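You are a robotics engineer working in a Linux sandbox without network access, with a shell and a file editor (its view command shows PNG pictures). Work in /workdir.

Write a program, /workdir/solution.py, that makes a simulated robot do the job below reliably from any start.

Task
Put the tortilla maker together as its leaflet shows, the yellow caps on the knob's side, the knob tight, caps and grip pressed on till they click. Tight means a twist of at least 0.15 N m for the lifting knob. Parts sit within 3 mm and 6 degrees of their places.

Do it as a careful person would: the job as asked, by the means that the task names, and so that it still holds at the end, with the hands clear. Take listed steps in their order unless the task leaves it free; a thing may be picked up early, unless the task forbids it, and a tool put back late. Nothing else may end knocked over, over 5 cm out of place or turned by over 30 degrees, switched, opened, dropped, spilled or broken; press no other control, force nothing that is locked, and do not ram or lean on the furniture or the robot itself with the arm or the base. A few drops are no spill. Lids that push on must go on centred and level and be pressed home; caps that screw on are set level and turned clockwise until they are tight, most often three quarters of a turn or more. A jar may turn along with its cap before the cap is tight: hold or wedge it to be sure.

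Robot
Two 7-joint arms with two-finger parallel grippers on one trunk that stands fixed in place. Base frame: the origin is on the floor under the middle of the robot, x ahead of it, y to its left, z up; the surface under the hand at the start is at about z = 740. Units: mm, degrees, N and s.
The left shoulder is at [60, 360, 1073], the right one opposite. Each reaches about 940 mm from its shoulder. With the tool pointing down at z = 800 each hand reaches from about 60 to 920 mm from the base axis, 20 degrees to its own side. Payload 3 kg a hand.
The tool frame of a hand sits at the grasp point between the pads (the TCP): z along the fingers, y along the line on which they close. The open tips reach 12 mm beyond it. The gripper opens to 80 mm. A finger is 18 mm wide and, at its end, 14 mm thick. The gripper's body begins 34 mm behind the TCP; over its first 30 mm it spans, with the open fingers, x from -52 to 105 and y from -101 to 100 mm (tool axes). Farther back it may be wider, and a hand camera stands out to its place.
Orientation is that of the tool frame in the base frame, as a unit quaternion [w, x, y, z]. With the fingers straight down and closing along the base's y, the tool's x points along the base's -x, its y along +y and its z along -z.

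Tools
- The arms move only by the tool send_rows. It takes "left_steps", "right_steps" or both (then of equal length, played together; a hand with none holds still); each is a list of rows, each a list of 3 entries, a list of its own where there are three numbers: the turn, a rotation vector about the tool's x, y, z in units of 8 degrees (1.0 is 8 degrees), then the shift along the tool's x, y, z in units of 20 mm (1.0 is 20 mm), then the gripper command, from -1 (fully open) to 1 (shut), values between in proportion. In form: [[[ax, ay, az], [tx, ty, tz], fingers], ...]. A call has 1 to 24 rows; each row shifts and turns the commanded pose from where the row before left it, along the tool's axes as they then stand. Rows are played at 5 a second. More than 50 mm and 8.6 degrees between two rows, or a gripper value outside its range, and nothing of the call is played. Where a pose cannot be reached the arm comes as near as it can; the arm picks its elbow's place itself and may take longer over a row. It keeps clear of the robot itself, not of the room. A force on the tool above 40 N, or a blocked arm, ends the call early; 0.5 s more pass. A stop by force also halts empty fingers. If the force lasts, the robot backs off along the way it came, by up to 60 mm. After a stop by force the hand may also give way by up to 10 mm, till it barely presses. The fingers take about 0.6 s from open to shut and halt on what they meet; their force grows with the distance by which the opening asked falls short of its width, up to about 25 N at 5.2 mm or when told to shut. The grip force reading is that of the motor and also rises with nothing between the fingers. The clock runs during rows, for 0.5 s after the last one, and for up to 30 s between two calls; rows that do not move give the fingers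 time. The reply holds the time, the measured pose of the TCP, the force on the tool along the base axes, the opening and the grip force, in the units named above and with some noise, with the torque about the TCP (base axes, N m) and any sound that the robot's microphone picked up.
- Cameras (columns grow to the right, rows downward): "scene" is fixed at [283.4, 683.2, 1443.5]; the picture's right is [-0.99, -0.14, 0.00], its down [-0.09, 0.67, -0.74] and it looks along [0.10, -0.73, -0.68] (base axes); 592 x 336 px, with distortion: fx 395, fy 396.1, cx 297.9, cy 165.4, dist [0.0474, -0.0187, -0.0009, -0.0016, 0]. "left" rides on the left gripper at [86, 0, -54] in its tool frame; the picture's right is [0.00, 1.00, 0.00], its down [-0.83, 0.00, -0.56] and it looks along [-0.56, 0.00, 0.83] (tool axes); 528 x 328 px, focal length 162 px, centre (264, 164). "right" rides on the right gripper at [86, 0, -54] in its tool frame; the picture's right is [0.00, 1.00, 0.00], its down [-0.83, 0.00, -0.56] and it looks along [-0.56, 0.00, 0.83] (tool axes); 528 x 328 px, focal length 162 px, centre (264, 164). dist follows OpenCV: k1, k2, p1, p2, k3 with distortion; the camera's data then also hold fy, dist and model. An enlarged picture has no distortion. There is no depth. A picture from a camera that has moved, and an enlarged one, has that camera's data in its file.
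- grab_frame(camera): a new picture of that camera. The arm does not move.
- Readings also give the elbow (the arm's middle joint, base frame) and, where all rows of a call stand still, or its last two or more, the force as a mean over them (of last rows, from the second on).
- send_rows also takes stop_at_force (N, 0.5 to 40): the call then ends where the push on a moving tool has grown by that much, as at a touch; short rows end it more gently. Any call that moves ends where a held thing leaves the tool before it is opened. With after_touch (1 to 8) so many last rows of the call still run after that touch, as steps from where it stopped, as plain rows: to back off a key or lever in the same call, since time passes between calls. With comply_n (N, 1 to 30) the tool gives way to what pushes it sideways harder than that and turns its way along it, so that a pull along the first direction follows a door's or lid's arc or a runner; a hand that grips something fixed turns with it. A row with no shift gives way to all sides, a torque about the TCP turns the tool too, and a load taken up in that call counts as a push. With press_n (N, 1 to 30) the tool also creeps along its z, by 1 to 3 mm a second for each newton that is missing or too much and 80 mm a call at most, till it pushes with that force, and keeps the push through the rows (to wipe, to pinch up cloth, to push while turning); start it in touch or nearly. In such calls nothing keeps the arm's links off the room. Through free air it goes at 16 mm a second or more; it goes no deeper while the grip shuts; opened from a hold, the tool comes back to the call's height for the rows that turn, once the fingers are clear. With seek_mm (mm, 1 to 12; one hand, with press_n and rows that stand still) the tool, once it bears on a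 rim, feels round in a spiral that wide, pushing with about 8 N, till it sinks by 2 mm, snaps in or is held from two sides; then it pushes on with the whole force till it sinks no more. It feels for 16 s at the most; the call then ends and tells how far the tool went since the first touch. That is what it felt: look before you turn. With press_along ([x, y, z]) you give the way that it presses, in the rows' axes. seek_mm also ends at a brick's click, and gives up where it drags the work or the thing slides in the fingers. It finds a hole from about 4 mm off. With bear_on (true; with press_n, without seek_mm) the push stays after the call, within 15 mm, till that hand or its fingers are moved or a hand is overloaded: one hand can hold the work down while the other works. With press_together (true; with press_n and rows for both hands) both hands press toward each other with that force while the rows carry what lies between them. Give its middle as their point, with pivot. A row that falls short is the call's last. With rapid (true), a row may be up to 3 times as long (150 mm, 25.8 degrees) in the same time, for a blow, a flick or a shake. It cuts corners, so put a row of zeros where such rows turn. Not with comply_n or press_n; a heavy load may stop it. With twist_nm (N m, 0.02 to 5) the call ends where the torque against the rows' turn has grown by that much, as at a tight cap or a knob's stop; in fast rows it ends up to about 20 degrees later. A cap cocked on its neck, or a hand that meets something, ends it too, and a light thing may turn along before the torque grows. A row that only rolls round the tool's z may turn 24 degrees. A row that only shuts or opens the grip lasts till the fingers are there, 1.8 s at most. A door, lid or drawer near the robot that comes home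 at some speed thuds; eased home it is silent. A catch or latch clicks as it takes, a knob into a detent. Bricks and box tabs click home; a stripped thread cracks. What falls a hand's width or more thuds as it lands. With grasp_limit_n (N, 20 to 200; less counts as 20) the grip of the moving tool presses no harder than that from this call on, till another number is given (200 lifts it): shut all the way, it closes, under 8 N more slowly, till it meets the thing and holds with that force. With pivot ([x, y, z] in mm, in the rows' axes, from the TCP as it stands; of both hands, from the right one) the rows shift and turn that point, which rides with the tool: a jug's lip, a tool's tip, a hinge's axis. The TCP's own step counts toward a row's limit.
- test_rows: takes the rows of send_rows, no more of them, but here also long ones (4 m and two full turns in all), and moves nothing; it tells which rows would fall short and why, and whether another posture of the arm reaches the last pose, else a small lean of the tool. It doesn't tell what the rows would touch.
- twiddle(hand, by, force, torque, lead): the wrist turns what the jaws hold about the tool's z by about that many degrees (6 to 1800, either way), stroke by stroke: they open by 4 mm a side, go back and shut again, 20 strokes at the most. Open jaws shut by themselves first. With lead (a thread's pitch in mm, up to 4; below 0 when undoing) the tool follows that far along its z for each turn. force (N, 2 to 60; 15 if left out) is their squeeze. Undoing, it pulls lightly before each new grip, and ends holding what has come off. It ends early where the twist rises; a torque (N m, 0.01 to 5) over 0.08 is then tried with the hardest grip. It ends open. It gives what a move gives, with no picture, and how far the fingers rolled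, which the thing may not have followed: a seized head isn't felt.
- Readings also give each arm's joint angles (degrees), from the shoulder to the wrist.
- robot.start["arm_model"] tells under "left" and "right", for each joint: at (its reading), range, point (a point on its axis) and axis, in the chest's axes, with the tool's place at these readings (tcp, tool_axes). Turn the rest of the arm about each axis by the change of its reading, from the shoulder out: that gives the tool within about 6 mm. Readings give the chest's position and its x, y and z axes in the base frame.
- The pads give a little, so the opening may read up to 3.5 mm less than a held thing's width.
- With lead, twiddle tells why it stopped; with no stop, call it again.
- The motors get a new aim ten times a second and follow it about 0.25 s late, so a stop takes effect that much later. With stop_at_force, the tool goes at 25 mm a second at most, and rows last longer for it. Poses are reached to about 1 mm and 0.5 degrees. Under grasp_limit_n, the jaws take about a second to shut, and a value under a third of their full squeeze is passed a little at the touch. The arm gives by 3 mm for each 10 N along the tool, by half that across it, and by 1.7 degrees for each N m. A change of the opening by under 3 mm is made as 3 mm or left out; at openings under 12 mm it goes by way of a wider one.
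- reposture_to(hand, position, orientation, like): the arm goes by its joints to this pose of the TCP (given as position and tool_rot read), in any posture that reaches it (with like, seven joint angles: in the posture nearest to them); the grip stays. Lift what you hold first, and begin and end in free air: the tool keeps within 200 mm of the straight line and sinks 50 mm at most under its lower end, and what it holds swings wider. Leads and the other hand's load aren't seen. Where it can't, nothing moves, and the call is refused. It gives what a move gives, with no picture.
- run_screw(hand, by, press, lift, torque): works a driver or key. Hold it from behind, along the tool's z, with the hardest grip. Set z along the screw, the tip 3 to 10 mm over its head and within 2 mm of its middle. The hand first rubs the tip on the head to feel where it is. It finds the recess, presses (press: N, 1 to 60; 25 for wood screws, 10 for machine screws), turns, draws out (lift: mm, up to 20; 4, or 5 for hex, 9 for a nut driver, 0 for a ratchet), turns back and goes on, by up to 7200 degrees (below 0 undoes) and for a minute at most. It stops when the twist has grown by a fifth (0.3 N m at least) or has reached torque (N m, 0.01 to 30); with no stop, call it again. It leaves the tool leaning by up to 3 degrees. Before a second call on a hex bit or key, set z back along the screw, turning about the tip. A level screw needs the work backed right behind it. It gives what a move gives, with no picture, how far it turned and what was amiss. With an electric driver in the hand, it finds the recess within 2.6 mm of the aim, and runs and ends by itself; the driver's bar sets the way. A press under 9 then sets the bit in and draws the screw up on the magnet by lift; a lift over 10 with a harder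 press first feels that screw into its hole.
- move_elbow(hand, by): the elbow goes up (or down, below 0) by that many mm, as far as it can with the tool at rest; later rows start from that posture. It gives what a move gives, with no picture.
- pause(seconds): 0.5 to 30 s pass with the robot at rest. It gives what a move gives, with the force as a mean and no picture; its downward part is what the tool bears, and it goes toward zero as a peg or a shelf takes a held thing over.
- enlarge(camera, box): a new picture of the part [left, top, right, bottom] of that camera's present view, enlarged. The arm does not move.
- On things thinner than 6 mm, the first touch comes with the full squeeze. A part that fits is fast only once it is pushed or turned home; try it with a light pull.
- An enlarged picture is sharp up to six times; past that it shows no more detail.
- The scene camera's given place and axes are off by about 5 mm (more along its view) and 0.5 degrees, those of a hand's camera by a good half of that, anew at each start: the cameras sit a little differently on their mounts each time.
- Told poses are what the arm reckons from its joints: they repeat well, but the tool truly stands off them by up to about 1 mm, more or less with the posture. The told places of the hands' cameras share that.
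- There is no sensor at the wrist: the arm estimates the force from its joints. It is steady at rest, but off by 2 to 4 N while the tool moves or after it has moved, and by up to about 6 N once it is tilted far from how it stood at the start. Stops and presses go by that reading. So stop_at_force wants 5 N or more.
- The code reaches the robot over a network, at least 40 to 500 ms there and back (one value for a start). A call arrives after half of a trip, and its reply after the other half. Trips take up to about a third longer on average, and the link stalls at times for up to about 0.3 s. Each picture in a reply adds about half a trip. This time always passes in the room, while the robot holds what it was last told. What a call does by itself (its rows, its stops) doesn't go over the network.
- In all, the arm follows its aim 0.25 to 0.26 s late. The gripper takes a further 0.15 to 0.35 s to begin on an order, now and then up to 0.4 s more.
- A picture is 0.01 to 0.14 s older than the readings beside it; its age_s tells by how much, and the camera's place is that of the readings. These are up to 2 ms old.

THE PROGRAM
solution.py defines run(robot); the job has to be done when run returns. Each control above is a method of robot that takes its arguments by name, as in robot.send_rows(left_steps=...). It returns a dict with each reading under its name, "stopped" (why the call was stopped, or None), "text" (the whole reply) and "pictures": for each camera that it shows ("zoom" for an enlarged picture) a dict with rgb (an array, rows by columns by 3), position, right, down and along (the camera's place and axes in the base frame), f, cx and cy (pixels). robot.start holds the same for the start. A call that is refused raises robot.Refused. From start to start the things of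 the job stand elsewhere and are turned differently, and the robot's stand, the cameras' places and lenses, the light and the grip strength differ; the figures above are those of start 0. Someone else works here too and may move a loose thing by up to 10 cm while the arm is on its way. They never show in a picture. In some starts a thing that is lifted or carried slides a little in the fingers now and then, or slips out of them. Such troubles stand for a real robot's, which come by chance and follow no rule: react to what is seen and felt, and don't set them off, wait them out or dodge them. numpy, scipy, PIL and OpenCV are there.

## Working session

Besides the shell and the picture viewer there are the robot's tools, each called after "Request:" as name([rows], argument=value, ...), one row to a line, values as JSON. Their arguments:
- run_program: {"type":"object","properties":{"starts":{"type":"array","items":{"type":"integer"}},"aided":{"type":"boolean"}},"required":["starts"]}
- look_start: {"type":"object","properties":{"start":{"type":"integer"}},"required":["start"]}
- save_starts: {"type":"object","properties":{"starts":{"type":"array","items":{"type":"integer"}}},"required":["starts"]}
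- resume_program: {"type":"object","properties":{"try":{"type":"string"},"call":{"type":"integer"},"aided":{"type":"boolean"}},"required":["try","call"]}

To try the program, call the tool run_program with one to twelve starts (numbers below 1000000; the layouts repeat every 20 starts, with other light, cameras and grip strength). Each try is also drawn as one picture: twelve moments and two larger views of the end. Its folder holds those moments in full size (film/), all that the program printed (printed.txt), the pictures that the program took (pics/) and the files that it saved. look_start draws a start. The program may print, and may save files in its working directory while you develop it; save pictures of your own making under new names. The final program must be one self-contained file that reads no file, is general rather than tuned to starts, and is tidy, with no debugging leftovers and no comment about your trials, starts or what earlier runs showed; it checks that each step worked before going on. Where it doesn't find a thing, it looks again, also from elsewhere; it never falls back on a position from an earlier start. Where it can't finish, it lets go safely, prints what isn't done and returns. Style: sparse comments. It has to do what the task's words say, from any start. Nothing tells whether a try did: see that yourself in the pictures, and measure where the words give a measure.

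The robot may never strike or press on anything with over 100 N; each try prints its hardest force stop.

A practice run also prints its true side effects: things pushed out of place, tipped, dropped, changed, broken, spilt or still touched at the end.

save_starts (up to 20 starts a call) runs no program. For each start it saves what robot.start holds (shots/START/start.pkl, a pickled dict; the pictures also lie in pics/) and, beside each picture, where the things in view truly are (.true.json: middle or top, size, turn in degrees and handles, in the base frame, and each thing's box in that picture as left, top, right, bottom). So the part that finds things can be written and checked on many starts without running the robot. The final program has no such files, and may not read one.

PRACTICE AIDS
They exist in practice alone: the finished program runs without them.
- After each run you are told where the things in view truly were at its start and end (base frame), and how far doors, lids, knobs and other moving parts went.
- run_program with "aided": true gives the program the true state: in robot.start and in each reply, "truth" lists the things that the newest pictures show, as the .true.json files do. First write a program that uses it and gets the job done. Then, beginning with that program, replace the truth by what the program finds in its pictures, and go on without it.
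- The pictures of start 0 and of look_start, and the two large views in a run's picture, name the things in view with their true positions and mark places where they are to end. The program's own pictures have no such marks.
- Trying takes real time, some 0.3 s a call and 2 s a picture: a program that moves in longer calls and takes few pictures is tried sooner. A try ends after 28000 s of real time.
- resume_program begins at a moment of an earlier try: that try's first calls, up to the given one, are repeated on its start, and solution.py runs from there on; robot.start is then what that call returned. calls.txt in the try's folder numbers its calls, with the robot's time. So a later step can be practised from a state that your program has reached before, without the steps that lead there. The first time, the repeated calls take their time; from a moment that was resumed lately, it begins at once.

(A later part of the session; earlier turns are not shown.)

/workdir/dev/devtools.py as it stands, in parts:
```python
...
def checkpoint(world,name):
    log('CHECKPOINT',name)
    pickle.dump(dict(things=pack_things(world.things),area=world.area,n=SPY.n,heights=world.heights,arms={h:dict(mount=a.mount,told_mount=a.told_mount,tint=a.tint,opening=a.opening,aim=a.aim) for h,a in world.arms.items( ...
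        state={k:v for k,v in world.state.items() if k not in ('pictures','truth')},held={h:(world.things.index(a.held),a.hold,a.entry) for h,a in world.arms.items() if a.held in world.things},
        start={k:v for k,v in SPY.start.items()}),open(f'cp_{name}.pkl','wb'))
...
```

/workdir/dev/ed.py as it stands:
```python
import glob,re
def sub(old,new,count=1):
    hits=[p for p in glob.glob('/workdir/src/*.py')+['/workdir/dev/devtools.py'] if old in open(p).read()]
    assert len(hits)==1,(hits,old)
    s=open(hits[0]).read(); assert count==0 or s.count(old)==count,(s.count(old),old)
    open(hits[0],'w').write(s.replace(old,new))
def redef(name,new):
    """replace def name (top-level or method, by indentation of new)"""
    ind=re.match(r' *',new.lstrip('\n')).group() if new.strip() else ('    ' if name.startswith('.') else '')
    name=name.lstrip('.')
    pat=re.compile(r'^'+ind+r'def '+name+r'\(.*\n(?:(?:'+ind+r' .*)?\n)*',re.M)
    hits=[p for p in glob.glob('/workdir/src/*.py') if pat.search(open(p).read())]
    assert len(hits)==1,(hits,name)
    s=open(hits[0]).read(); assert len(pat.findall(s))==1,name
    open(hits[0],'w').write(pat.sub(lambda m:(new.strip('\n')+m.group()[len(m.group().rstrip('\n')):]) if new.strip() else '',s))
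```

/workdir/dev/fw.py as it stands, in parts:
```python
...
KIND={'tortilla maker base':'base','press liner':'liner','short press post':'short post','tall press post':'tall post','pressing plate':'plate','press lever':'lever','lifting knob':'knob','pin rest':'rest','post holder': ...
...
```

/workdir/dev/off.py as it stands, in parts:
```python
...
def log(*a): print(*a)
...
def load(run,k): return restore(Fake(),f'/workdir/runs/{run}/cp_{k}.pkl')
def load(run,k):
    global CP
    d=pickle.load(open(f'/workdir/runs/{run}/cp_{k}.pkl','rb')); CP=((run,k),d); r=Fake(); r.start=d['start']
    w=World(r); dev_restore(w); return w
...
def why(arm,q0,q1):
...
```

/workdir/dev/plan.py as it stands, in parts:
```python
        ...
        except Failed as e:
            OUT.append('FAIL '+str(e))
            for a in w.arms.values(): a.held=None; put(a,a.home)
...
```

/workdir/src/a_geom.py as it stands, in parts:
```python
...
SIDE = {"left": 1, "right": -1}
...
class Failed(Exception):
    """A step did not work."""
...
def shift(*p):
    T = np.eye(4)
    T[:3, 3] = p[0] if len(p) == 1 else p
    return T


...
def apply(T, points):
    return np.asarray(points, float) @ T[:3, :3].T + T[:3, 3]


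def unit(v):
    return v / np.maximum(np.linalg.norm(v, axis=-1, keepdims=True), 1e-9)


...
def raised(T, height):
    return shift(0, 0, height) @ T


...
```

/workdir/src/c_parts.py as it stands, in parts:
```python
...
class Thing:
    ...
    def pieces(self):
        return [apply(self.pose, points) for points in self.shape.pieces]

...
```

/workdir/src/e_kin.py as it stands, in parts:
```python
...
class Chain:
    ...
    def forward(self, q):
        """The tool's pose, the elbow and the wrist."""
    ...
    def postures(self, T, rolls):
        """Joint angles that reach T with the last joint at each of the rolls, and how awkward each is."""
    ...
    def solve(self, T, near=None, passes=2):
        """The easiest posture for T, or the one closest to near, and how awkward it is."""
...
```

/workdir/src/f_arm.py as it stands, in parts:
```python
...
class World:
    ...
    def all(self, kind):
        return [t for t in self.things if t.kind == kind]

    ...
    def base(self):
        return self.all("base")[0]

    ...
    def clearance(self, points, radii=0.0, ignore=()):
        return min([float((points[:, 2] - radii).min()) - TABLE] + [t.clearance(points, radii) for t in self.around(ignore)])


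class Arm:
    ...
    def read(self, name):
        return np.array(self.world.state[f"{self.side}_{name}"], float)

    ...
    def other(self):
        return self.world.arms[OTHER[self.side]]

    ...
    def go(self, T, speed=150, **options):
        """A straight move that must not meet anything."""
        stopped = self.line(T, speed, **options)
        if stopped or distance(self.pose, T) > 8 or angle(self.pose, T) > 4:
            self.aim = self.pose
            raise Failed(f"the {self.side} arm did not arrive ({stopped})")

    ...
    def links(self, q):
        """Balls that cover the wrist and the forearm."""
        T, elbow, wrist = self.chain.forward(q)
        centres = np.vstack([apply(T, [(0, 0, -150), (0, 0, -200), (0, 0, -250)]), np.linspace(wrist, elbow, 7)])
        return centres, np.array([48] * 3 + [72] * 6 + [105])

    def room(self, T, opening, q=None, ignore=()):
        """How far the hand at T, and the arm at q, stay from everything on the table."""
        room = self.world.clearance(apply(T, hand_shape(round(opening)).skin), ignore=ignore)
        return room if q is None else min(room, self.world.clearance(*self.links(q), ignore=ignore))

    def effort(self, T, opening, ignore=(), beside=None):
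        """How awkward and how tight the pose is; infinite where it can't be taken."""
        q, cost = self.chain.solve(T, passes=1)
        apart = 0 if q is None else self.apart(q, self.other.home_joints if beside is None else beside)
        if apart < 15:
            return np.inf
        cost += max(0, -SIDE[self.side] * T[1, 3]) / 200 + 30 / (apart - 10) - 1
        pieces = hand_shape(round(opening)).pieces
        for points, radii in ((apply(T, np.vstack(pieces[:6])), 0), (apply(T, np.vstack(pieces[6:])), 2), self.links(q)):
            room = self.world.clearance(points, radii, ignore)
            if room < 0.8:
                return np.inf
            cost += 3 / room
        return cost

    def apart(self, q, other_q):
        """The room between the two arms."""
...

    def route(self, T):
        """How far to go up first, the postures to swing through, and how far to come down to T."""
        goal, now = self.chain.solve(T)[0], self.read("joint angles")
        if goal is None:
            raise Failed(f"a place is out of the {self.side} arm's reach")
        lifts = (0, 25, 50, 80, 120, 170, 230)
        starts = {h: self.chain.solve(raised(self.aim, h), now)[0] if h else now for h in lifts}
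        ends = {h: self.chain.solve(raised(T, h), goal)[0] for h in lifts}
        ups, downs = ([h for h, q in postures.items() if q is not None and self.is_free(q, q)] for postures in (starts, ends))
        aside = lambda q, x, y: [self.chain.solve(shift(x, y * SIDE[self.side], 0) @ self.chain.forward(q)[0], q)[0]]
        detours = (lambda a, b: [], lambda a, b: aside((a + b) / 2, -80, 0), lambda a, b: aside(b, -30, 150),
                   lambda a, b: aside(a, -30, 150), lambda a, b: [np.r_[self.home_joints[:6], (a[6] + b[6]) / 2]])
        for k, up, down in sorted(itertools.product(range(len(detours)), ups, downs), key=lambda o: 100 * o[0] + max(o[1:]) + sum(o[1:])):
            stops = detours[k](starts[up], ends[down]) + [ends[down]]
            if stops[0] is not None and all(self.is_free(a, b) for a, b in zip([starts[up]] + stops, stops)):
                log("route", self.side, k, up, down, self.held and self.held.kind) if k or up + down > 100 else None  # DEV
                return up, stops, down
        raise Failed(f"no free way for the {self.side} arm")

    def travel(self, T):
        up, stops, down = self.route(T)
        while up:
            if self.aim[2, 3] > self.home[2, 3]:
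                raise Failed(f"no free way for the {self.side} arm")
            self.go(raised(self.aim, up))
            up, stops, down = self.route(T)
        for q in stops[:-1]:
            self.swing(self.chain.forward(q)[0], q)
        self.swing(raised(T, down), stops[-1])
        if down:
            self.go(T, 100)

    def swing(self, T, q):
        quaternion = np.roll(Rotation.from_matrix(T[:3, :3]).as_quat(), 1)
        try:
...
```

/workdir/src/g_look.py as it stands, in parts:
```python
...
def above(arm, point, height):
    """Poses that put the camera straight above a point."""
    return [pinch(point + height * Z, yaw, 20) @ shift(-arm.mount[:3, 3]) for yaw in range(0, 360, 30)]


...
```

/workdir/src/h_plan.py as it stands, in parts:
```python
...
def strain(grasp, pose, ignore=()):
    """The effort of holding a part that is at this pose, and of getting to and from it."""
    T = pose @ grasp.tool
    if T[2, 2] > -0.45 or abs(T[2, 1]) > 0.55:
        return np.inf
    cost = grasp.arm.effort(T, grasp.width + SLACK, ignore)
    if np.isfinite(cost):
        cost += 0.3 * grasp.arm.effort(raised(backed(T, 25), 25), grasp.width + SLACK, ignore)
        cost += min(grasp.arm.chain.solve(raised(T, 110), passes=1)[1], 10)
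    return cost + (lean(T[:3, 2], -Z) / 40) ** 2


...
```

Request:
run_program(starts=[1,2,6,7,10,11,13,14,15,16,17,19])

```text
start 1: the program ran to its end; ended at 106 s after 96 calls; force stops 0; side effects: none; picture: runs/034_start1/film.png
truly, at the start (base frame, mm): tortilla maker base middle [703.0, -71.0, 752.0], turned -97.0 degrees; press liner middle [879.0, -352.0, 751.0], turned -105.0 degrees; short press post middle [523.0, -80.0, 773.0], turned 35.0 degrees; short press post middle [472.0, 45.0, 773.0], turned 105.0 degrees; tall press post middle [619.0, 296.0, 785.0], turned 85.0 degrees; tall press post middle [702.0, 348.0, 785.0], turned -140.0 degrees; pressing plate middle [712.0, 155.0, 762.0], turned -91.0 degrees; press lever middle [797.0, 273.0, 751.0], turned -90.0 degrees; hinge pin middle [555.0, -251.0, 755.0], turned -31.0 degrees; hinge pin middle [589.0, -272.0, 755.0], turned -31.0 degrees; lifting knob middle [546.0, -482.0, 754.0], turned -113.0 degrees; pin cap middle [506.0, -327.0, 755.0], turned -32.0 degrees; pin cap middle [540.0, -349.0, 755.0], turned -32.0 degrees; lever grip middle [604.0, -327.0, 759.0], turned -32.0 degrees; pin rest middle [570.0, -306.0, 747.0], turned -122.0 degrees; post holder middle [530.0, 147.0, 750.0], turned -90.0 degrees
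truly, at the end (base frame, mm): tortilla maker base middle [703.0, -71.0, 752.0], turned -97.0 degrees; press liner middle [879.0, -352.0, 751.0], turned -105.0 degrees; short press post middle [523.0, -80.0, 773.0], turned 35.0 degrees; short press post middle [472.0, 45.0, 773.0], turned 105.0 degrees; tall press post middle [619.0, 296.0, 785.0], turned 85.0 degrees; tall press post middle [702.0, 348.0, 785.0], turned -140.0 degrees; pressing plate middle [712.0, 155.0, 762.0], turned -91.0 degrees; press lever middle [797.0, 273.0, 751.0], turned -90.0 degrees; hinge pin middle [555.0, -251.0, 755.0], turned -31.0 degrees; hinge pin middle [589.0, -272.0, 755.0], turned -31.0 degrees; lifting knob middle [546.0, -482.0, 754.0], turned -113.0 degrees; pin cap middle [506.0, -327.0, 755.0], turned -32.0 degrees; pin cap middle [540.0, -349.0, 755.0], turned -32.0 degrees; lever grip middle [604.0, -327.0, 759.0], turned -32.0 degrees

start 2: the program ran to its end; ended at 117 s after 96 calls; force stops 0; side effects: none; picture: runs/034_start2/film.png
truly, at the start (base frame, mm): tortilla maker base middle [665.0, -51.0, 752.0], turned -90.0 degrees; press liner middle [768.0, -261.0, 751.0], turned -85.0 degrees; short press post middle [483.0, 287.0, 773.0], turned 69.0 degrees; short press post middle [447.0, 193.0, 773.0], turned 173.0 degrees; tall press post middle [850.0, 9.0, 785.0], turned -162.0 degrees; tall press post middle [481.0, -119.0, 785.0], turned -23.0 degrees; pressing plate middle [736.0, 155.0, 762.0], turned -97.0 degrees; press lever middle [712.0, 310.0, 751.0], turned -93.0 degrees; hinge pin middle [518.0, -257.0, 755.0], turned -2.0 degrees; hinge pin middle [558.0, -259.0, 755.0], turned -2.0 degrees; lifting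 knob middle [529.0, -454.0, 754.0], turned 6.0 degrees; pin cap middle [513.0, -347.0, 755.0], turned -3.0 degrees; pin cap middle [553.0, -349.0, 755.0], turned -3.0 degrees; lever grip middle [598.0, -299.0, 759.0], turned -2.0 degrees; pin rest middle [558.0, -297.0, 747.0], turned -93.0 degrees; post holder middle [530.0, 147.0, 750.0], turned -90.0 degrees
truly, at the end (base frame, mm): tortilla maker base middle [665.0, -51.0, 752.0], turned -90.0 degrees; press liner middle [768.0, -261.0, 751.0], turned -85.0 degrees; short press post middle [483.0, 287.0, 773.0], turned 69.0 degrees; short press post middle [447.0, 193.0, 773.0], turned 173.0 degrees; tall press post middle [850.0, 9.0, 785.0], turned -162.0 degrees; tall press post middle [481.0, -119.0, 785.0], turned -23.0 degrees; pressing plate middle [736.0, 155.0, 762.0], turned -97.0 degrees; press lever middle [712.0, 310.0, 751.0], turned -93.0 degrees; hinge pin middle [518.0, -257.0, 755.0], turned -2.0 degrees; hinge pin middle [558.0, -259.0, 755.0], turned -2.0 degrees; lifting knob middle [529.0, -454.0, 754.0], turned 6.0 degrees; pin cap middle [513.0, -347.0, 755.0], turned -3.0 degrees; pin cap middle [553.0, -349.0, 755.0], turned -3.0 degrees; lever grip middle [598.0, -299.0, 759.0], turned -2.0 degrees

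start 6: the program ran to its end; ended at 83 s after 83 calls; force stops 0; side effects: none; picture: runs/034_start6/film.png
truly, at the start (base frame, mm): tortilla maker base middle [509.0, -61.0, 752.0], turned 89.0 degrees; press liner middle [643.0, -317.0, 751.0], turned -93.0 degrees; short press post middle [429.0, 328.0, 773.0], turned -139.0 degrees; short press post middle [500.0, 248.0, 755.0], turned 94.0 degrees; tall press post middle [374.0, 133.0, 785.0], turned -174.0 degrees; tall press post middle [630.0, 349.0, 785.0], turned -38.0 degrees; pressing plate middle [622.0, 139.0, 762.0], turned -101.0 degrees; press lever middle [608.0, 280.0, 751.0], turned -86.0 degrees; hinge pin middle [410.0, -298.0, 755.0], turned -3.0 degrees; hinge pin middle [450.0, -300.0, 755.0], turned -3.0 degrees; lifting knob middle [721.0, -453.0, 754.0], turned 81.0 degrees; pin cap middle [404.0, -388.0, 755.0], turned -4.0 degrees; pin cap middle [444.0, -391.0, 755.0], turned -4.0 degrees; lever grip middle [489.0, -341.0, 759.0], turned -3.0 degrees; pin rest middle [450.0, -339.0, 747.0], turned -93.0 degrees; tortilla maker leaflet middle [859.0, -3.0, 873.0], turned -90.0 degrees
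truly, at the end (base frame, mm): tortilla maker base middle [509.0, -61.0, 752.0], turned 89.0 degrees; press liner middle [643.0, -317.0, 751.0], turned -93.0 degrees; short press post middle [429.0, 328.0, 773.0], turned -139.0 degrees; short press post middle [500.0, 248.0, 755.0], turned 94.0 degrees; tall press post middle [374.0, 133.0, 785.0], turned -174.0 degrees; tall press post middle [630.0, 349.0, 785.0], turned -38.0 degrees; pressing plate middle [622.0, 139.0, 762.0], turned -101.0 degrees; press lever middle [608.0, 280.0, 751.0], turned -86.0 degrees; hinge pin middle [410.0, -298.0, 755.0], turned -3.0 degrees; hinge pin middle [450.0, -300.0, 755.0], turned -3.0 degrees; lifting knob middle [721.0, -453.0, 754.0], turned 81.0 degrees; pin cap middle [404.0, -388.0, 755.0], turned -4.0 degrees; pin cap middle [444.0, -391.0, 755.0], turned -4.0 degrees; lever grip middle [489.0, -341.0, 759.0], turned -3.0 degrees
83 no free way for the right arm

start 7: the program ran to its end; ended at 82 s after 93 calls; force stops 0; side effects: none; picture: runs/034_start7/film.png
truly, at the start (base frame, mm): tortilla maker base middle [654.0, -82.0, 752.0], turned -83.0 degrees; press liner middle [735.0, -284.0, 751.0], turned -90.0 degrees; short press post middle [476.0, -142.0, 773.0], turned 66.0 degrees; short press post middle [617.0, 384.0, 773.0], turned 31.0 degrees; tall press post middle [450.0, 287.0, 785.0], turned 23.0 degrees; tall press post middle [451.0, 72.0, 785.0], turned 145.0 degrees; pressing plate middle [708.0, 144.0, 762.0], turned 177.0 degrees; press lever middle [747.0, 294.0, 751.0], turned -94.0 degrees; hinge pin middle [498.0, -306.0, 755.0], turned 17.0 degrees; hinge pin middle [536.0, -294.0, 755.0], turned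 17.0 degrees; lifting knob middle [802.0, -403.0, 754.0], turned 39.0 degrees; pin cap middle [523.0, -393.0, 755.0], turned 17.0 degrees; pin cap middle [561.0, -381.0, 755.0], turned 17.0 degrees; lever grip middle [587.0, -319.0, 759.0], turned 17.0 degrees; pin rest middle [549.0, -330.0, 747.0], turned -73.0 degrees; post holder middle [530.0, 147.0, 750.0], turned -90.0 degrees
truly, at the end (base frame, mm): tortilla maker base middle [654.0, -82.0, 752.0], turned -83.0 degrees; press liner middle [735.0, -284.0, 751.0], turned -90.0 degrees; short press post middle [476.0, -142.0, 773.0], turned 66.0 degrees; short press post middle [617.0, 384.0, 773.0], turned 31.0 degrees; tall press post middle [450.0, 287.0, 785.0], turned 23.0 degrees; tall press post middle [451.0, 72.0, 785.0], turned 145.0 degrees; pressing plate middle [708.0, 144.0, 762.0], turned 177.0 degrees; press lever middle [747.0, 294.0, 751.0], turned -94.0 degrees; hinge pin middle [498.0, -306.0, 755.0], turned 17.0 degrees; hinge pin middle [536.0, -294.0, 755.0], turned 17.0 degrees; lifting knob middle [802.0, -403.0, 754.0], turned 39.0 degrees; pin cap middle [523.0, -393.0, 755.0], turned 17.0 degrees; pin cap middle [561.0, -381.0, 755.0], turned 17.0 degrees; lever grip middle [587.0, -319.0, 759.0], turned 17.0 degrees

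start 10: the program ran to its end; ended at 96 s after 96 calls; force stops 0; side effects: none; picture: runs/034_start10/film.png
truly, at the start (base frame, mm): tortilla maker base middle [530.0, -171.0, 752.0], turned -94.0 degrees; press liner middle [620.0, -393.0, 751.0], turned 101.0 degrees; short press post middle [323.0, 11.0, 773.0], turned 37.0 degrees; short press post middle [322.0, 80.0, 773.0], turned 176.0 degrees; tall press post middle [328.0, -145.0, 785.0], turned -91.0 degrees; tall press post middle [347.0, -98.0, 785.0], turned -8.0 degrees; pressing plate middle [571.0, 45.0, 762.0], turned -81.0 degrees; press lever middle [574.0, 209.0, 751.0], turned -87.0 degrees; hinge pin middle [407.0, -352.0, 755.0], turned -1.0 degrees; hinge pin middle [447.0, -353.0, 755.0], turned -1.0 degrees; lifting knob middle [410.0, -549.0, 754.0], turned 168.0 degrees; pin cap middle [403.0, -443.0, 755.0], turned -2.0 degrees; pin cap middle [443.0, -444.0, 755.0], turned -2.0 degrees; lever grip middle [487.0, -393.0, 759.0], turned -2.0 degrees; pin rest middle [448.0, -392.0, 747.0], turned -92.0 degrees; tortilla maker leaflet middle [840.0, -32.0, 873.0], turned -86.0 degrees
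truly, at the end (base frame, mm): tortilla maker base middle [530.0, -171.0, 752.0], turned -94.0 degrees; press liner middle [620.0, -393.0, 751.0], turned 101.0 degrees; short press post middle [323.0, 11.0, 773.0], turned 37.0 degrees; short press post middle [322.0, 80.0, 773.0], turned 176.0 degrees; tall press post middle [328.0, -145.0, 785.0], turned -91.0 degrees; tall press post middle [347.0, -98.0, 785.0], turned -8.0 degrees; pressing plate middle [571.0, 45.0, 762.0], turned -81.0 degrees; press lever middle [574.0, 209.0, 751.0], turned -87.0 degrees; hinge pin middle [407.0, -352.0, 755.0], turned -1.0 degrees; hinge pin middle [447.0, -353.0, 755.0], turned -1.0 degrees; lifting knob middle [410.0, -549.0, 754.0], turned 168.0 degrees; pin cap middle [403.0, -443.0, 755.0], turned -2.0 degrees; pin cap middle [443.0, -444.0, 755.0], turned -2.0 degrees; lever grip middle [487.0, -393.0, 759.0], turned -2.0 degrees; red tape gun middle [505.0, 417.0, 769.0], turned 5.0 degrees
truly, parts that move: brown carton right bottom flap turns from 90 (shut) to 0 (open) degrees: -0 at the start, -0 to -0 on the way, -0 at the end; brown carton right wall turns from 90 (shut) to 0 (open) degrees: 2 at the start, 2 to 2 on the way, 2 at the end

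start 11: the program ran to its end; ended at 89 s after 102 calls; force stops 0; side effects: none; picture: runs/034_start11/film.png
truly, at the start (base frame, mm): tortilla maker base middle [550.0, -62.0, 752.0], turned -91.0 degrees; press liner middle [642.0, -289.0, 751.0], turned -91.0 degrees; short press post middle [385.0, -214.0, 773.0], turned 25.0 degrees; short press post middle [389.0, -147.0, 773.0], turned 30.0 degrees; tall press post middle [368.0, 217.0, 785.0], turned -119.0 degrees; tall press post middle [388.0, 302.0, 785.0], turned -149.0 degrees; pressing plate middle [634.0, 138.0, 762.0], turned -91.0 degrees; press lever middle [665.0, 275.0, 751.0], turned -79.0 degrees; hinge pin middle [435.0, -300.0, 755.0], turned 0.0 degrees; hinge pin middle [475.0, -301.0, 755.0], turned 0.0 degrees; lifting knob middle [371.0, -386.0, 754.0], turned -142.0 degrees; pin cap middle [433.0, -391.0, 755.0], turned -1.0 degrees; pin cap middle [473.0, -391.0, 755.0], turned -1.0 degrees; lever grip middle [516.0, -340.0, 759.0], turned -1.0 degrees; pin rest middle [477.0, -339.0, 747.0], turned -91.0 degrees; post holder middle [430.0, 147.0, 750.0], turned -90.0 degrees
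truly, at the end (base frame, mm): tortilla maker base middle [550.0, -62.0, 752.0], turned -91.0 degrees; press liner middle [642.0, -289.0, 751.0], turned -91.0 degrees; short press post middle [385.0, -214.0, 773.0], turned 25.0 degrees; short press post middle [389.0, -147.0, 773.0], turned 30.0 degrees; tall press post middle [368.0, 217.0, 785.0], turned -119.0 degrees; tall press post middle [388.0, 302.0, 785.0], turned -149.0 degrees; pressing plate middle [634.0, 138.0, 762.0], turned -91.0 degrees; press lever middle [665.0, 275.0, 751.0], turned -79.0 degrees; hinge pin middle [435.0, -300.0, 755.0], turned 0.0 degrees; hinge pin middle [475.0, -301.0, 755.0], turned 0.0 degrees; lifting knob middle [371.0, -386.0, 754.0], turned -142.0 degrees; pin cap middle [433.0, -391.0, 755.0], turned -1.0 degrees; pin cap middle [473.0, -391.0, 755.0], turned -1.0 degrees; lever grip middle [516.0, -340.0, 759.0], turned -1.0 degrees

start 13: the program ran to its end; ended at 97 s after 96 calls; force stops 0; side effects: none; picture: runs/034_start13/film.png
truly, at the start (base frame, mm): tortilla maker base middle [570.0, -109.0, 752.0], turned -86.0 degrees; press liner middle [672.0, -357.0, 751.0], turned -173.0 degrees; short press post middle [396.0, -201.0, 773.0], turned 90.0 degrees; short press post middle [363.0, 20.0, 773.0], turned 53.0 degrees; tall press post middle [370.0, 88.0, 785.0], turned 15.0 degrees; tall press post middle [454.0, 257.0, 785.0], turned 114.0 degrees; pressing plate middle [643.0, 108.0, 762.0], turned -90.0 degrees; press lever middle [635.0, 269.0, 751.0], turned -102.0 degrees; hinge pin middle [420.0, -311.0, 755.0], turned 4.0 degrees; hinge pin middle [460.0, -308.0, 755.0], turned 4.0 degrees; lifting knob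 middle [472.0, -515.0, 754.0], turned 169.0 degrees; pin cap middle [425.0, -401.0, 755.0], turned 4.0 degrees; pin cap middle [465.0, -399.0, 755.0], turned 4.0 degrees; lever grip middle [503.0, -344.0, 759.0], turned 4.0 degrees; post holder middle [430.0, 97.0, 750.0], turned -90.0 degrees; pin rest middle [464.0, -347.0, 747.0], turned -86.0 degrees
truly, at the end (base frame, mm): tortilla maker base middle [570.0, -109.0, 752.0], turned -86.0 degrees; press liner middle [672.0, -357.0, 751.0], turned -173.0 degrees; short press post middle [396.0, -201.0, 773.0], turned 90.0 degrees; short press post middle [363.0, 20.0, 773.0], turned 53.0 degrees; tall press post middle [370.0, 88.0, 785.0], turned 15.0 degrees; tall press post middle [454.0, 257.0, 785.0], turned 114.0 degrees; pressing plate middle [643.0, 108.0, 762.0], turned -90.0 degrees; press lever middle [635.0, 269.0, 751.0], turned -102.0 degrees; hinge pin middle [420.0, -311.0, 755.0], turned 4.0 degrees; hinge pin middle [460.0, -308.0, 755.0], turned 4.0 degrees; lifting knob middle [472.0, -515.0, 754.0], turned 169.0 degrees; pin cap middle [425.0, -401.0, 755.0], turned 4.0 degrees; pin cap middle [465.0, -399.0, 755.0], turned 4.0 degrees; lever grip middle [503.0, -344.0, 759.0], turned 4.0 degrees

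start 14: the program ran to its end; ended at 91 s after 96 calls; force stops 0; side effects: none; picture: runs/034_start14/film.png
truly, at the start (base frame, mm): tortilla maker base middle [548.0, -140.0, 752.0], turned -88.0 degrees; press liner middle [698.0, -350.0, 751.0], turned -93.0 degrees; short press post middle [382.0, 64.0, 773.0], turned 56.0 degrees; short press post middle [345.0, 170.0, 773.0], turned 23.0 degrees; tall press post middle [466.0, -16.0, 785.0], turned -41.0 degrees; tall press post middle [377.0, -171.0, 785.0], turned 113.0 degrees; pressing plate middle [604.0, 89.0, 762.0], turned -92.0 degrees; press lever middle [602.0, 287.0, 751.0], turned -116.0 degrees; hinge pin middle [388.0, -342.0, 755.0], turned -4.0 degrees; hinge pin middle [428.0, -345.0, 755.0], turned -4.0 degrees; lifting knob middle [485.0, -533.0, 754.0], turned 45.0 degrees; pin cap middle [380.0, -432.0, 755.0], turned -4.0 degrees; pin cap middle [420.0, -435.0, 755.0], turned -4.0 degrees; lever grip middle [466.0, -386.0, 759.0], turned -4.0 degrees; pin rest middle [427.0, -383.0, 747.0], turned -94.0 degrees; post holder middle [430.0, 97.0, 750.0], turned -90.0 degrees
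truly, at the end (base frame, mm): tortilla maker base middle [548.0, -140.0, 752.0], turned -88.0 degrees; press liner middle [698.0, -350.0, 751.0], turned -93.0 degrees; short press post middle [382.0, 64.0, 773.0], turned 56.0 degrees; short press post middle [345.0, 170.0, 773.0], turned 23.0 degrees; tall press post middle [466.0, -16.0, 785.0], turned -41.0 degrees; tall press post middle [377.0, -171.0, 785.0], turned 113.0 degrees; pressing plate middle [604.0, 89.0, 762.0], turned -92.0 degrees; press lever middle [602.0, 287.0, 751.0], turned -116.0 degrees; hinge pin middle [388.0, -342.0, 755.0], turned -4.0 degrees; hinge pin middle [428.0, -345.0, 755.0], turned -4.0 degrees; lifting knob middle [485.0, -533.0, 754.0], turned 45.0 degrees; pin cap middle [380.0, -432.0, 755.0], turned -4.0 degrees; pin cap middle [420.0, -435.0, 755.0], turned -4.0 degrees; lever grip middle [466.0, -386.0, 759.0], turned -4.0 degrees

start 15: the program ran to its end; ended at 112 s after 96 calls; force stops 0; side effects: none; picture: runs/034_start15/film.png
truly, at the start (base frame, mm): tortilla maker base middle [667.0, -90.0, 752.0], turned -89.0 degrees; press liner middle [731.0, -293.0, 751.0], turned -77.0 degrees; short press post middle [456.0, 80.0, 773.0], turned -67.0 degrees; short press post middle [586.0, 269.0, 773.0], turned -79.0 degrees; tall press post middle [473.0, -84.0, 785.0], turned 171.0 degrees; tall press post middle [488.0, -15.0, 785.0], turned -4.0 degrees; pressing plate middle [740.0, 118.0, 762.0], turned -99.0 degrees; press lever middle [792.0, 301.0, 751.0], turned -83.0 degrees; hinge pin middle [479.0, -281.0, 755.0], turned 12.0 degrees; hinge pin middle [518.0, -273.0, 755.0], turned 12.0 degrees; lifting knob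 middle [668.0, -440.0, 754.0], turned -163.0 degrees; pin cap middle [495.0, -370.0, 755.0], turned 11.0 degrees; pin cap middle [535.0, -362.0, 755.0], turned 11.0 degrees; lever grip middle [566.0, -303.0, 759.0], turned 11.0 degrees; post holder middle [530.0, 147.0, 750.0], turned -90.0 degrees; pin rest middle [528.0, -310.0, 747.0], turned -79.0 degrees
truly, at the end (base frame, mm): tortilla maker base middle [667.0, -90.0, 752.0], turned -89.0 degrees; press liner middle [731.0, -293.0, 751.0], turned -77.0 degrees; short press post middle [456.0, 80.0, 773.0], turned -67.0 degrees; short press post middle [586.0, 269.0, 773.0], turned -79.0 degrees; tall press post middle [473.0, -84.0, 785.0], turned 171.0 degrees; tall press post middle [488.0, -15.0, 785.0], turned -4.0 degrees; pressing plate middle [740.0, 118.0, 762.0], turned -99.0 degrees; press lever middle [792.0, 301.0, 751.0], turned -83.0 degrees; hinge pin middle [479.0, -281.0, 755.0], turned 12.0 degrees; hinge pin middle [518.0, -273.0, 755.0], turned 12.0 degrees; lifting knob middle [668.0, -440.0, 754.0], turned -163.0 degrees; pin cap middle [495.0, -370.0, 755.0], turned 11.0 degrees; pin cap middle [535.0, -362.0, 755.0], turned 11.0 degrees; lever grip middle [566.0, -303.0, 759.0], turned 11.0 degrees

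start 16: the program ran to its end; ended at 87 s after 96 calls; force stops 0; side effects: none; picture: runs/034_start16/film.png
truly, at the start (base frame, mm): tortilla maker base middle [670.0, -78.0, 752.0], turned -90.0 degrees; press liner middle [734.0, -387.0, 751.0], turned -175.0 degrees; short press post middle [612.0, 78.0, 750.0], turned 17.0 degrees; short press post middle [475.0, 46.0, 773.0], turned 124.0 degrees; tall press post middle [491.0, 162.0, 785.0], turned 133.0 degrees; tall press post middle [510.0, -48.0, 785.0], turned 100.0 degrees; pressing plate middle [754.0, 117.0, 762.0], turned -89.0 degrees; press lever middle [769.0, 304.0, 751.0], turned -115.0 degrees; hinge pin middle [517.0, -250.0, 755.0], turned 4.0 degrees; hinge pin middle [557.0, -247.0, 755.0], turned 4.0 degrees; lifting knob middle [475.0, -481.0, 754.0], turned 32.0 degrees; pin cap middle [522.0, -340.0, 755.0], turned 4.0 degrees; pin cap middle [562.0, -337.0, 755.0], turned 4.0 degrees; lever grip middle [601.0, -283.0, 759.0], turned 4.0 degrees; pin rest middle [562.0, -285.0, 747.0], turned -86.0 degrees; post holder middle [552.0, 133.0, 750.0], turned -88.0 degrees
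truly, at the end (base frame, mm): tortilla maker base middle [670.0, -78.0, 752.0], turned -90.0 degrees; press liner middle [734.0, -387.0, 751.0], turned -175.0 degrees; short press post middle [612.0, 78.0, 750.0], turned 17.0 degrees; short press post middle [475.0, 46.0, 773.0], turned 124.0 degrees; tall press post middle [491.0, 162.0, 785.0], turned 133.0 degrees; tall press post middle [510.0, -48.0, 785.0], turned 100.0 degrees; pressing plate middle [754.0, 117.0, 762.0], turned -89.0 degrees; press lever middle [769.0, 304.0, 751.0], turned -115.0 degrees; hinge pin middle [517.0, -250.0, 755.0], turned 4.0 degrees; hinge pin middle [557.0, -247.0, 755.0], turned 4.0 degrees; lifting knob middle [475.0, -481.0, 754.0], turned 32.0 degrees; pin cap middle [522.0, -340.0, 755.0], turned 4.0 degrees; pin cap middle [562.0, -337.0, 755.0], turned 4.0 degrees; lever grip middle [601.0, -283.0, 759.0], turned 4.0 degrees

start 17: the program ran to its end; ended at 82 s after 96 calls; force stops 0; side effects: none; picture: runs/034_start17/film.png
truly, at the start (base frame, mm): tortilla maker base middle [396.0, -76.0, 752.0], turned -95.0 degrees; press liner middle [537.0, -383.0, 751.0], turned -105.0 degrees; short press post middle [579.0, -72.0, 773.0], turned -95.0 degrees; short press post middle [205.0, 260.0, 773.0], turned -98.0 degrees; tall press post middle [217.0, 41.0, 785.0], turned -59.0 degrees; tall press post middle [601.0, 356.0, 785.0], turned -47.0 degrees; pressing plate middle [497.0, 154.0, 762.0], turned -98.0 degrees; press lever middle [331.0, 324.0, 751.0], turned -89.0 degrees; hinge pin middle [293.0, -265.0, 755.0], turned -6.0 degrees; hinge pin middle [333.0, -270.0, 755.0], turned -6.0 degrees; lifting knob middle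 [230.0, -164.0, 754.0], turned 155.0 degrees; pin cap middle [281.0, -355.0, 755.0], turned -7.0 degrees; pin cap middle [321.0, -360.0, 755.0], turned -7.0 degrees; lever grip middle [369.0, -313.0, 759.0], turned -7.0 degrees; tortilla maker leaflet middle [743.0, -33.0, 873.0], turned -89.0 degrees; pin rest middle [330.0, -308.0, 747.0], turned -97.0 degrees
truly, at the end (base frame, mm): tortilla maker base middle [396.0, -76.0, 752.0], turned -95.0 degrees; press liner middle [537.0, -383.0, 751.0], turned -105.0 degrees; short press post middle [579.0, -72.0, 773.0], turned -95.0 degrees; short press post middle [205.0, 260.0, 773.0], turned -98.0 degrees; tall press post middle [217.0, 41.0, 785.0], turned -59.0 degrees; tall press post middle [601.0, 356.0, 785.0], turned -47.0 degrees; pressing plate middle [497.0, 154.0, 762.0], turned -98.0 degrees; press lever middle [331.0, 324.0, 751.0], turned -89.0 degrees; hinge pin middle [293.0, -265.0, 755.0], turned -6.0 degrees; hinge pin middle [333.0, -270.0, 755.0], turned -6.0 degrees; lifting knob middle [230.0, -164.0, 754.0], turned 155.0 degrees; pin cap middle [281.0, -355.0, 755.0], turned -7.0 degrees; pin cap middle [321.0, -360.0, 755.0], turned -7.0 degrees; lever grip middle [369.0, -313.0, 759.0], turned -7.0 degrees

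start 19: the program ran to its end; ended at 108 s after 100 calls; force stops 0; side effects: none; picture: runs/034_start19/film.png
truly, at the start (base frame, mm): tortilla maker base middle [469.0, -113.0, 752.0], turned -92.0 degrees; press liner middle [649.0, -465.0, 751.0], turned -51.0 degrees; short press post middle [283.0, -45.0, 773.0], turned 99.0 degrees; short press post middle [516.0, 309.0, 773.0], turned -111.0 degrees; tall press post middle [297.0, -90.0, 785.0], turned -144.0 degrees; tall press post middle [502.0, 356.0, 785.0], turned 180.0 degrees; pressing plate middle [527.0, 113.0, 762.0], turned -82.0 degrees; press lever middle [508.0, 240.0, 751.0], turned -89.0 degrees; hinge pin middle [304.0, -316.0, 755.0], turned 3.0 degrees; hinge pin middle [344.0, -315.0, 755.0], turned 3.0 degrees; lifting knob middle [380.0, -533.0, 754.0], turned -107.0 degrees; pin cap middle [306.0, -407.0, 755.0], turned 2.0 degrees; pin cap middle [346.0, -405.0, 755.0], turned 2.0 degrees; lever grip middle [387.0, -351.0, 759.0], turned 2.0 degrees; pin rest middle [348.0, -353.0, 747.0], turned -88.0 degrees; tortilla maker leaflet middle [768.0, -36.0, 873.0], turned -91.0 degrees
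truly, at the end (base frame, mm): tortilla maker base middle [469.0, -113.0, 752.0], turned -92.0 degrees; press liner middle [649.0, -465.0, 751.0], turned -51.0 degrees; short press post middle [283.0, -45.0, 773.0], turned 99.0 degrees; short press post middle [516.0, 309.0, 773.0], turned -111.0 degrees; tall press post middle [297.0, -90.0, 785.0], turned -144.0 degrees; tall press post middle [502.0, 356.0, 785.0], turned 180.0 degrees; pressing plate middle [527.0, 113.0, 762.0], turned -82.0 degrees; press lever middle [508.0, 240.0, 751.0], turned -89.0 degrees; hinge pin middle [304.0, -316.0, 755.0], turned 3.0 degrees; hinge pin middle [344.0, -315.0, 755.0], turned 3.0 degrees; lifting knob middle [380.0, -533.0, 754.0], turned -107.0 degrees; pin cap middle [306.0, -407.0, 755.0], turned 2.0 degrees; pin cap middle [346.0, -405.0, 755.0], turned 2.0 degrees; lever grip middle [387.0, -351.0, 759.0], turned 2.0 degrees; red tape gun middle [456.0, 467.0, 769.0], turned 5.0 degrees
```

```bash
cd /workdir && cat > /tmp/t.py <<'E'
exec(open('dev/fw.py').read())
for d in sorted(glob.glob('runs/034_*')):
    s=int(d.split('start')[1]); n=d.split('/')[1]
    if s==6: continue
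    w=load(n,1); bad=[]
    for t in layouts.load(s):
        k=KIND.get(t['name'])
        if k:
            e=min(np.linalg.norm((x.middle-t['centre'])[:2]) for x in w.all(k))
            if e>3.5: bad.append((k,round(e)))
    sc=[(l.split(']')[2].split('[')[0].strip(),float(l.split()[-1])) for l in open(d+'/log.txt') if 'found' in l]
    print(s,w.area.ravel(),bad,[x for x in sc if x[1]<.62])
w=load('034_start6','f83'); a=w.arms['right']; print(a.read('joint angles'),a.aim[:3,3],w.area); base=w.base
for T in above(a, base.middle - 40 * X, 290)[::2]:
    q=a.chain.solve(T)[0]; print(q,round(a.effort(T,26),1),q is not None and why(a,q,q))
E
python3 /tmp/t.py; grep -A12 FAILED runs/034_start6/log.txt | grep -E "line"
```

```text
1 [ 430 -520  945  520] [] [('rest', 0.58)]
10 [ 290 -616  833  520] [] []
11 [ 342 -520  890  520] [('grip', 4)] [('rest', 0.58)]
13 [ 338 -568  869  520] [('grip', 4)] []
14 [ 338 -568  877  520] [] []
15 [ 430 -520  976  520] [('grip', 4)] [('rest', 0.61)]
16 [ 430 -520  964  520] [] [('rest', 0.59)]
17 [ 190 -520  736  520] [('grip', 4)] []
19 [ 238 -568  760  520] [] []
2 [ 434 -516  982  520] [('grip', 4)] []
7 [ 434 -516  955  520] [('grip', 4)] []
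[ -0.7 -30.5  -0.6 129.7  -0.4  81.   -1.2] [ 450. -370. 1200.] [[ 338 -524]
 [ 853  520]]
[ 29.04  18.54   0.41 108.07  10.09  71.26  24.7 ] 0.2 {}
[ 41.08  20.36  -0.22 105.07  -6.64  73.66 -16.2 ] 0.2 {}
[ 48.68   6.55  -0.3  127.01 -23.22  55.3  -56.8 ] 0.3 {}
[  39.84   -9.8     1.75  152.11  -30.78   25.72 -111.9 ] 0.4 {}
[  87.4   -21.6   -61.82  155.86  -23.23   19.32 -194.5 ] 5.2 {('links', 'wall'): 9}
[ 23.39   2.87   0.63 132.6   26.39  49.84  65.9 ] 0.6 {}
    File "solution.py", line 1984, in persist
    File "solution.py", line 1927, in get_ready
    File "solution.py", line 1187, in survey
    File "solution.py", line 1165, in sight_in
```

```bash
cd /workdir && cat > /tmp/e.py <<'E'
from ed import *
sub('''        for points, radii in ((apply(T, np.vstack(pieces[:6])), 0), (apply(T, np.vstack(pieces[6:])), 2), self.links(q)):''',
'''        centres, sizes = self.links(q)
        for points, radii in ((apply(T, np.vstack(pieces[:6])), 0), (apply(T, np.vstack(pieces[6:])), 2), (centres, sizes + 10)):''')
redef('is_free','''
    def is_free(self, q0, q1, margin=14):
        """Whether the way from one posture to the other, by the joints or straight, clears everything."""
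        count = int(np.ceil(np.abs(q1 - q0).max() / 2.5)) + 1
        straight = np.linspace(*(self.chain.forward(q)[0][:3, 3] for q in (q0, q1)), count)
        for q, point in zip(np.linspace(q0, q1, count), straight):
            swung = self.chain.forward(q)[0]
            for T in (swung, shift(point - swung[:3, 3]) @ swung):
                if self.room(T, self.gap, q) < margin or self.held and self.world.clearance(apply(T @ self.hold, self.held.shape.skin)) < margin:
                    return False
            if self.apart(q, self.other.read("joint angles")) < margin:
                return False
        return True

    def lifted(self, T, height):
        """A pose above T, drawn away from the shoulder, the wall and the table's edge where they are close."""
        out = (T[:3, 3] - self.chain.shoulder) * (1, 1, 0)
        way = unit(out) * np.clip(370 - np.linalg.norm(out), 0, height) + height * Z
        if self.world.area is not None:
            inward = np.clip(self.world.area[0] + (90, 110) - T[:2, 3], 0, (2 * height, height / 2))
            way[:2] = max(way[0], inward[0]), way[1] + inward[1]
        return shift(way) @ T

    def perches(self, T, q):
        """The poses in free air that a straight move reaches from T, with their heights and postures."""
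        found = [(0, T, q)] if self.is_free(q, q) else []
        for height in (25, 50, 80, 120, 170, 230):
            for pose, margin in ((self.lifted(T, height), 3), (raised(T, height), -np.inf)):
                there = self.chain.solve(pose, q)[0]
                if there is not None and self.is_free(there, there) and self.is_free(q, there, margin):
                    found.append((height, pose, there))
                    break
        return found
''')
redef('route','''
    def route(self, T):
        """The pose to rise to, the postures to swing through, and the pose from which to come down to T."""
        goal = self.chain.solve(T)[0]
        if goal is None:
            raise Failed(f"a place is out of the {self.side} arm's reach")
        aside = lambda q, x, y: [self.chain.solve(shift(x, y * SIDE[self.side], 0) @ self.chain.forward(q)[0], q)[0]]
        detours = (lambda a, b: [], lambda a, b: aside((a + b) / 2, -80, 0), lambda a, b: aside(b, -30, 150),
                   lambda a, b: aside(a, -30, 150), lambda a, b: [np.r_[self.home_joints[:6], (a[6] + b[6]) / 2]])
        options = itertools.product(range(len(detours)), self.perches(self.aim, self.read("joint angles")), self.perches(T, goal))
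        length = lambda k, start, end: 25 * k * (k + 2) + start[0] + end[0] + max(start[0], end[0])
        for k, (up, first, a), (down, last, b) in sorted(options, key=lambda option: length(*option)):
            stops = detours[k](a, b) + [b]
            if stops[0] is not None and all(self.is_free(*leg) for leg in zip([a] + stops, stops)):
                log("route", self.side, k, up, down, self.held and self.held.kind) if k or up + down > 170 else None  # DEV
                return first, stops, last
        raise Failed(f"no free way for the {self.side} arm")
''')
redef('travel','''
    def travel(self, T):
        for _ in range(4):
            first, stops, last = self.route(T)
            if first is self.aim:
                break
            self.go(first)
        else:
            raise Failed(f"no free way for the {self.side} arm")
        for q in stops[:-1]:
            self.swing(self.chain.forward(q)[0], q)
        self.swing(last, stops[-1])
        if last is not T:
            self.go(T, 100)
''')
sub('grasp.arm.chain.solve(raised(T, 110), passes=1)','grasp.arm.chain.solve(grasp.arm.lifted(raised(T, 50), 60), passes=1)')
E
PYTHONPATH=dev python3 /tmp/e.py; python3 - <<'E'
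s=open('/workdir/dev/plan.py').read()
s=s.replace("OUT.append('FAIL '+str(e))","OUT.append('FAIL '+str(e)[:14]); os.chdir('/workdir/runs/plan'); SPY.start=w.robot.start; checkpoint(w,f'{s}{name.split()[-1][:3]}'); os.chdir('/workdir')")
open('/workdir/dev/plan.py','w').write(s)
E
mkdir -p runs/plan; cat > dev/planall.sh <<'E'
cd /workdir; export OMP_NUM_THREADS=1 OPENBLAS_NUM_THREADS=1; echo "$@" | xargs -n1 -P2 python3 dev/plan.py 2>&1 | sort -n
E
chmod +x dev/planall.sh; dev/planall.sh 0 1 8 9 10 14 16 17 19 2
```

```text
0 x=455: lin:r3 pos:r2 pos:r3 pos:l2 pos:r2 pla:l2 pin:l6 kno:r4VIA(492,105)r4 lev:l3 pin:l7VIA(446,157)l5 cap:r12FAIL no free way fo cap:r12FAIL no free way fo gri:l9 119s
1 x=703: lin:r4<2,0,25h> pos:r1 pos:r3 pos:l2 pos:l2 rea:r1 pla:l2 pin:l6 kno:r4 lev:l3<1,120,0h> pin:r17 cap:r7 cap:r7 gri:r14 71s
2 x=666: lin:r3 pos:l2 pos:r3 pos:r1 pos:FAIL no way to brin rea:r1 pla:l2 pin:l6 kno:r4 lev:l3 pin:r7 cap:r7 cap:r7 gri:r6VIA(672,111)r10 89s
8 x=745: lin:r3 pos:r2 pos:FAIL no way to brin pos:l2 pos:l14VIA(623,291)l14VIA(601,330)l2 rea:r1 pla:l2 pin:r7 kno:FAIL no way to brin lev:FAIL no way to brin pin:r11 cap:r7 cap:r7 gri:FAIL no way to brin 79s
9 x=752: lin:r3 pos:r2 pos:r5 pos:r2 pos:l2 rea:r1 pla:l2 pin:l8 kno:r3 lev:l3 pin:FAIL no way to brin cap:r7 cap:r5VIA(678,62)r4VIA(678,62)r4VIA(678,62)r4VIA(678,62)FAIL no way to brin gri:r11 146s
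10 x=530: lin:r3 pos:r2 pos:r2 pos:r1 pos:r2 pla:r2 pin:r6VIA(569,34)l5 kno:r4 lev:l3 pin:r5VIA(561,61)l5 cap:r8 cap:r8 gri:r8 93s
14 x=548: lin:r3 pos:r2<1,25,0h> pos:l3<1,0,0h> pos:r1 pos:r2 pla:r2 pin:r6 kno:r4 lev:l3 pin:r6 cap:r6VIA(542,40)l7 cap:r5VIA(542,40)l6 gri:r10<1,0,0h> 138s
16 x=670: lin:r3 pos:r2 pos:FAIL no way to brin pos:r1 pos:r2 rea:r1 pla:l2 pin:r7VIA(684,-322)r12 kno:r4 lev:l3 pin:r7VIA(684,-322)r8 cap:r6 cap:r7 gri:r5VIA(480,107)r10 100s
17 x=396: lin:FAIL no way to brin pos:r1 pos:r3 pos:l2 pos:r2 pla:l2 pin:l6 kno:l6 lev:r4<2,0,0> pin:l6VIA(444,157)l4 cap:r12 cap:r21q3=-51 gri:r9 86s
19 x=468: lin:FAIL no way to brin pos:r2 pos:l4 pos:r1 pos:l3 pla:r2 pin:r8 kno:r4<1,0,25h> lev:l3 pin:r10 cap:r8VIA(480,53)l7 cap:r11q3=72VIA(480,53)l6 gri:r8<1,0,25h> 162s
```

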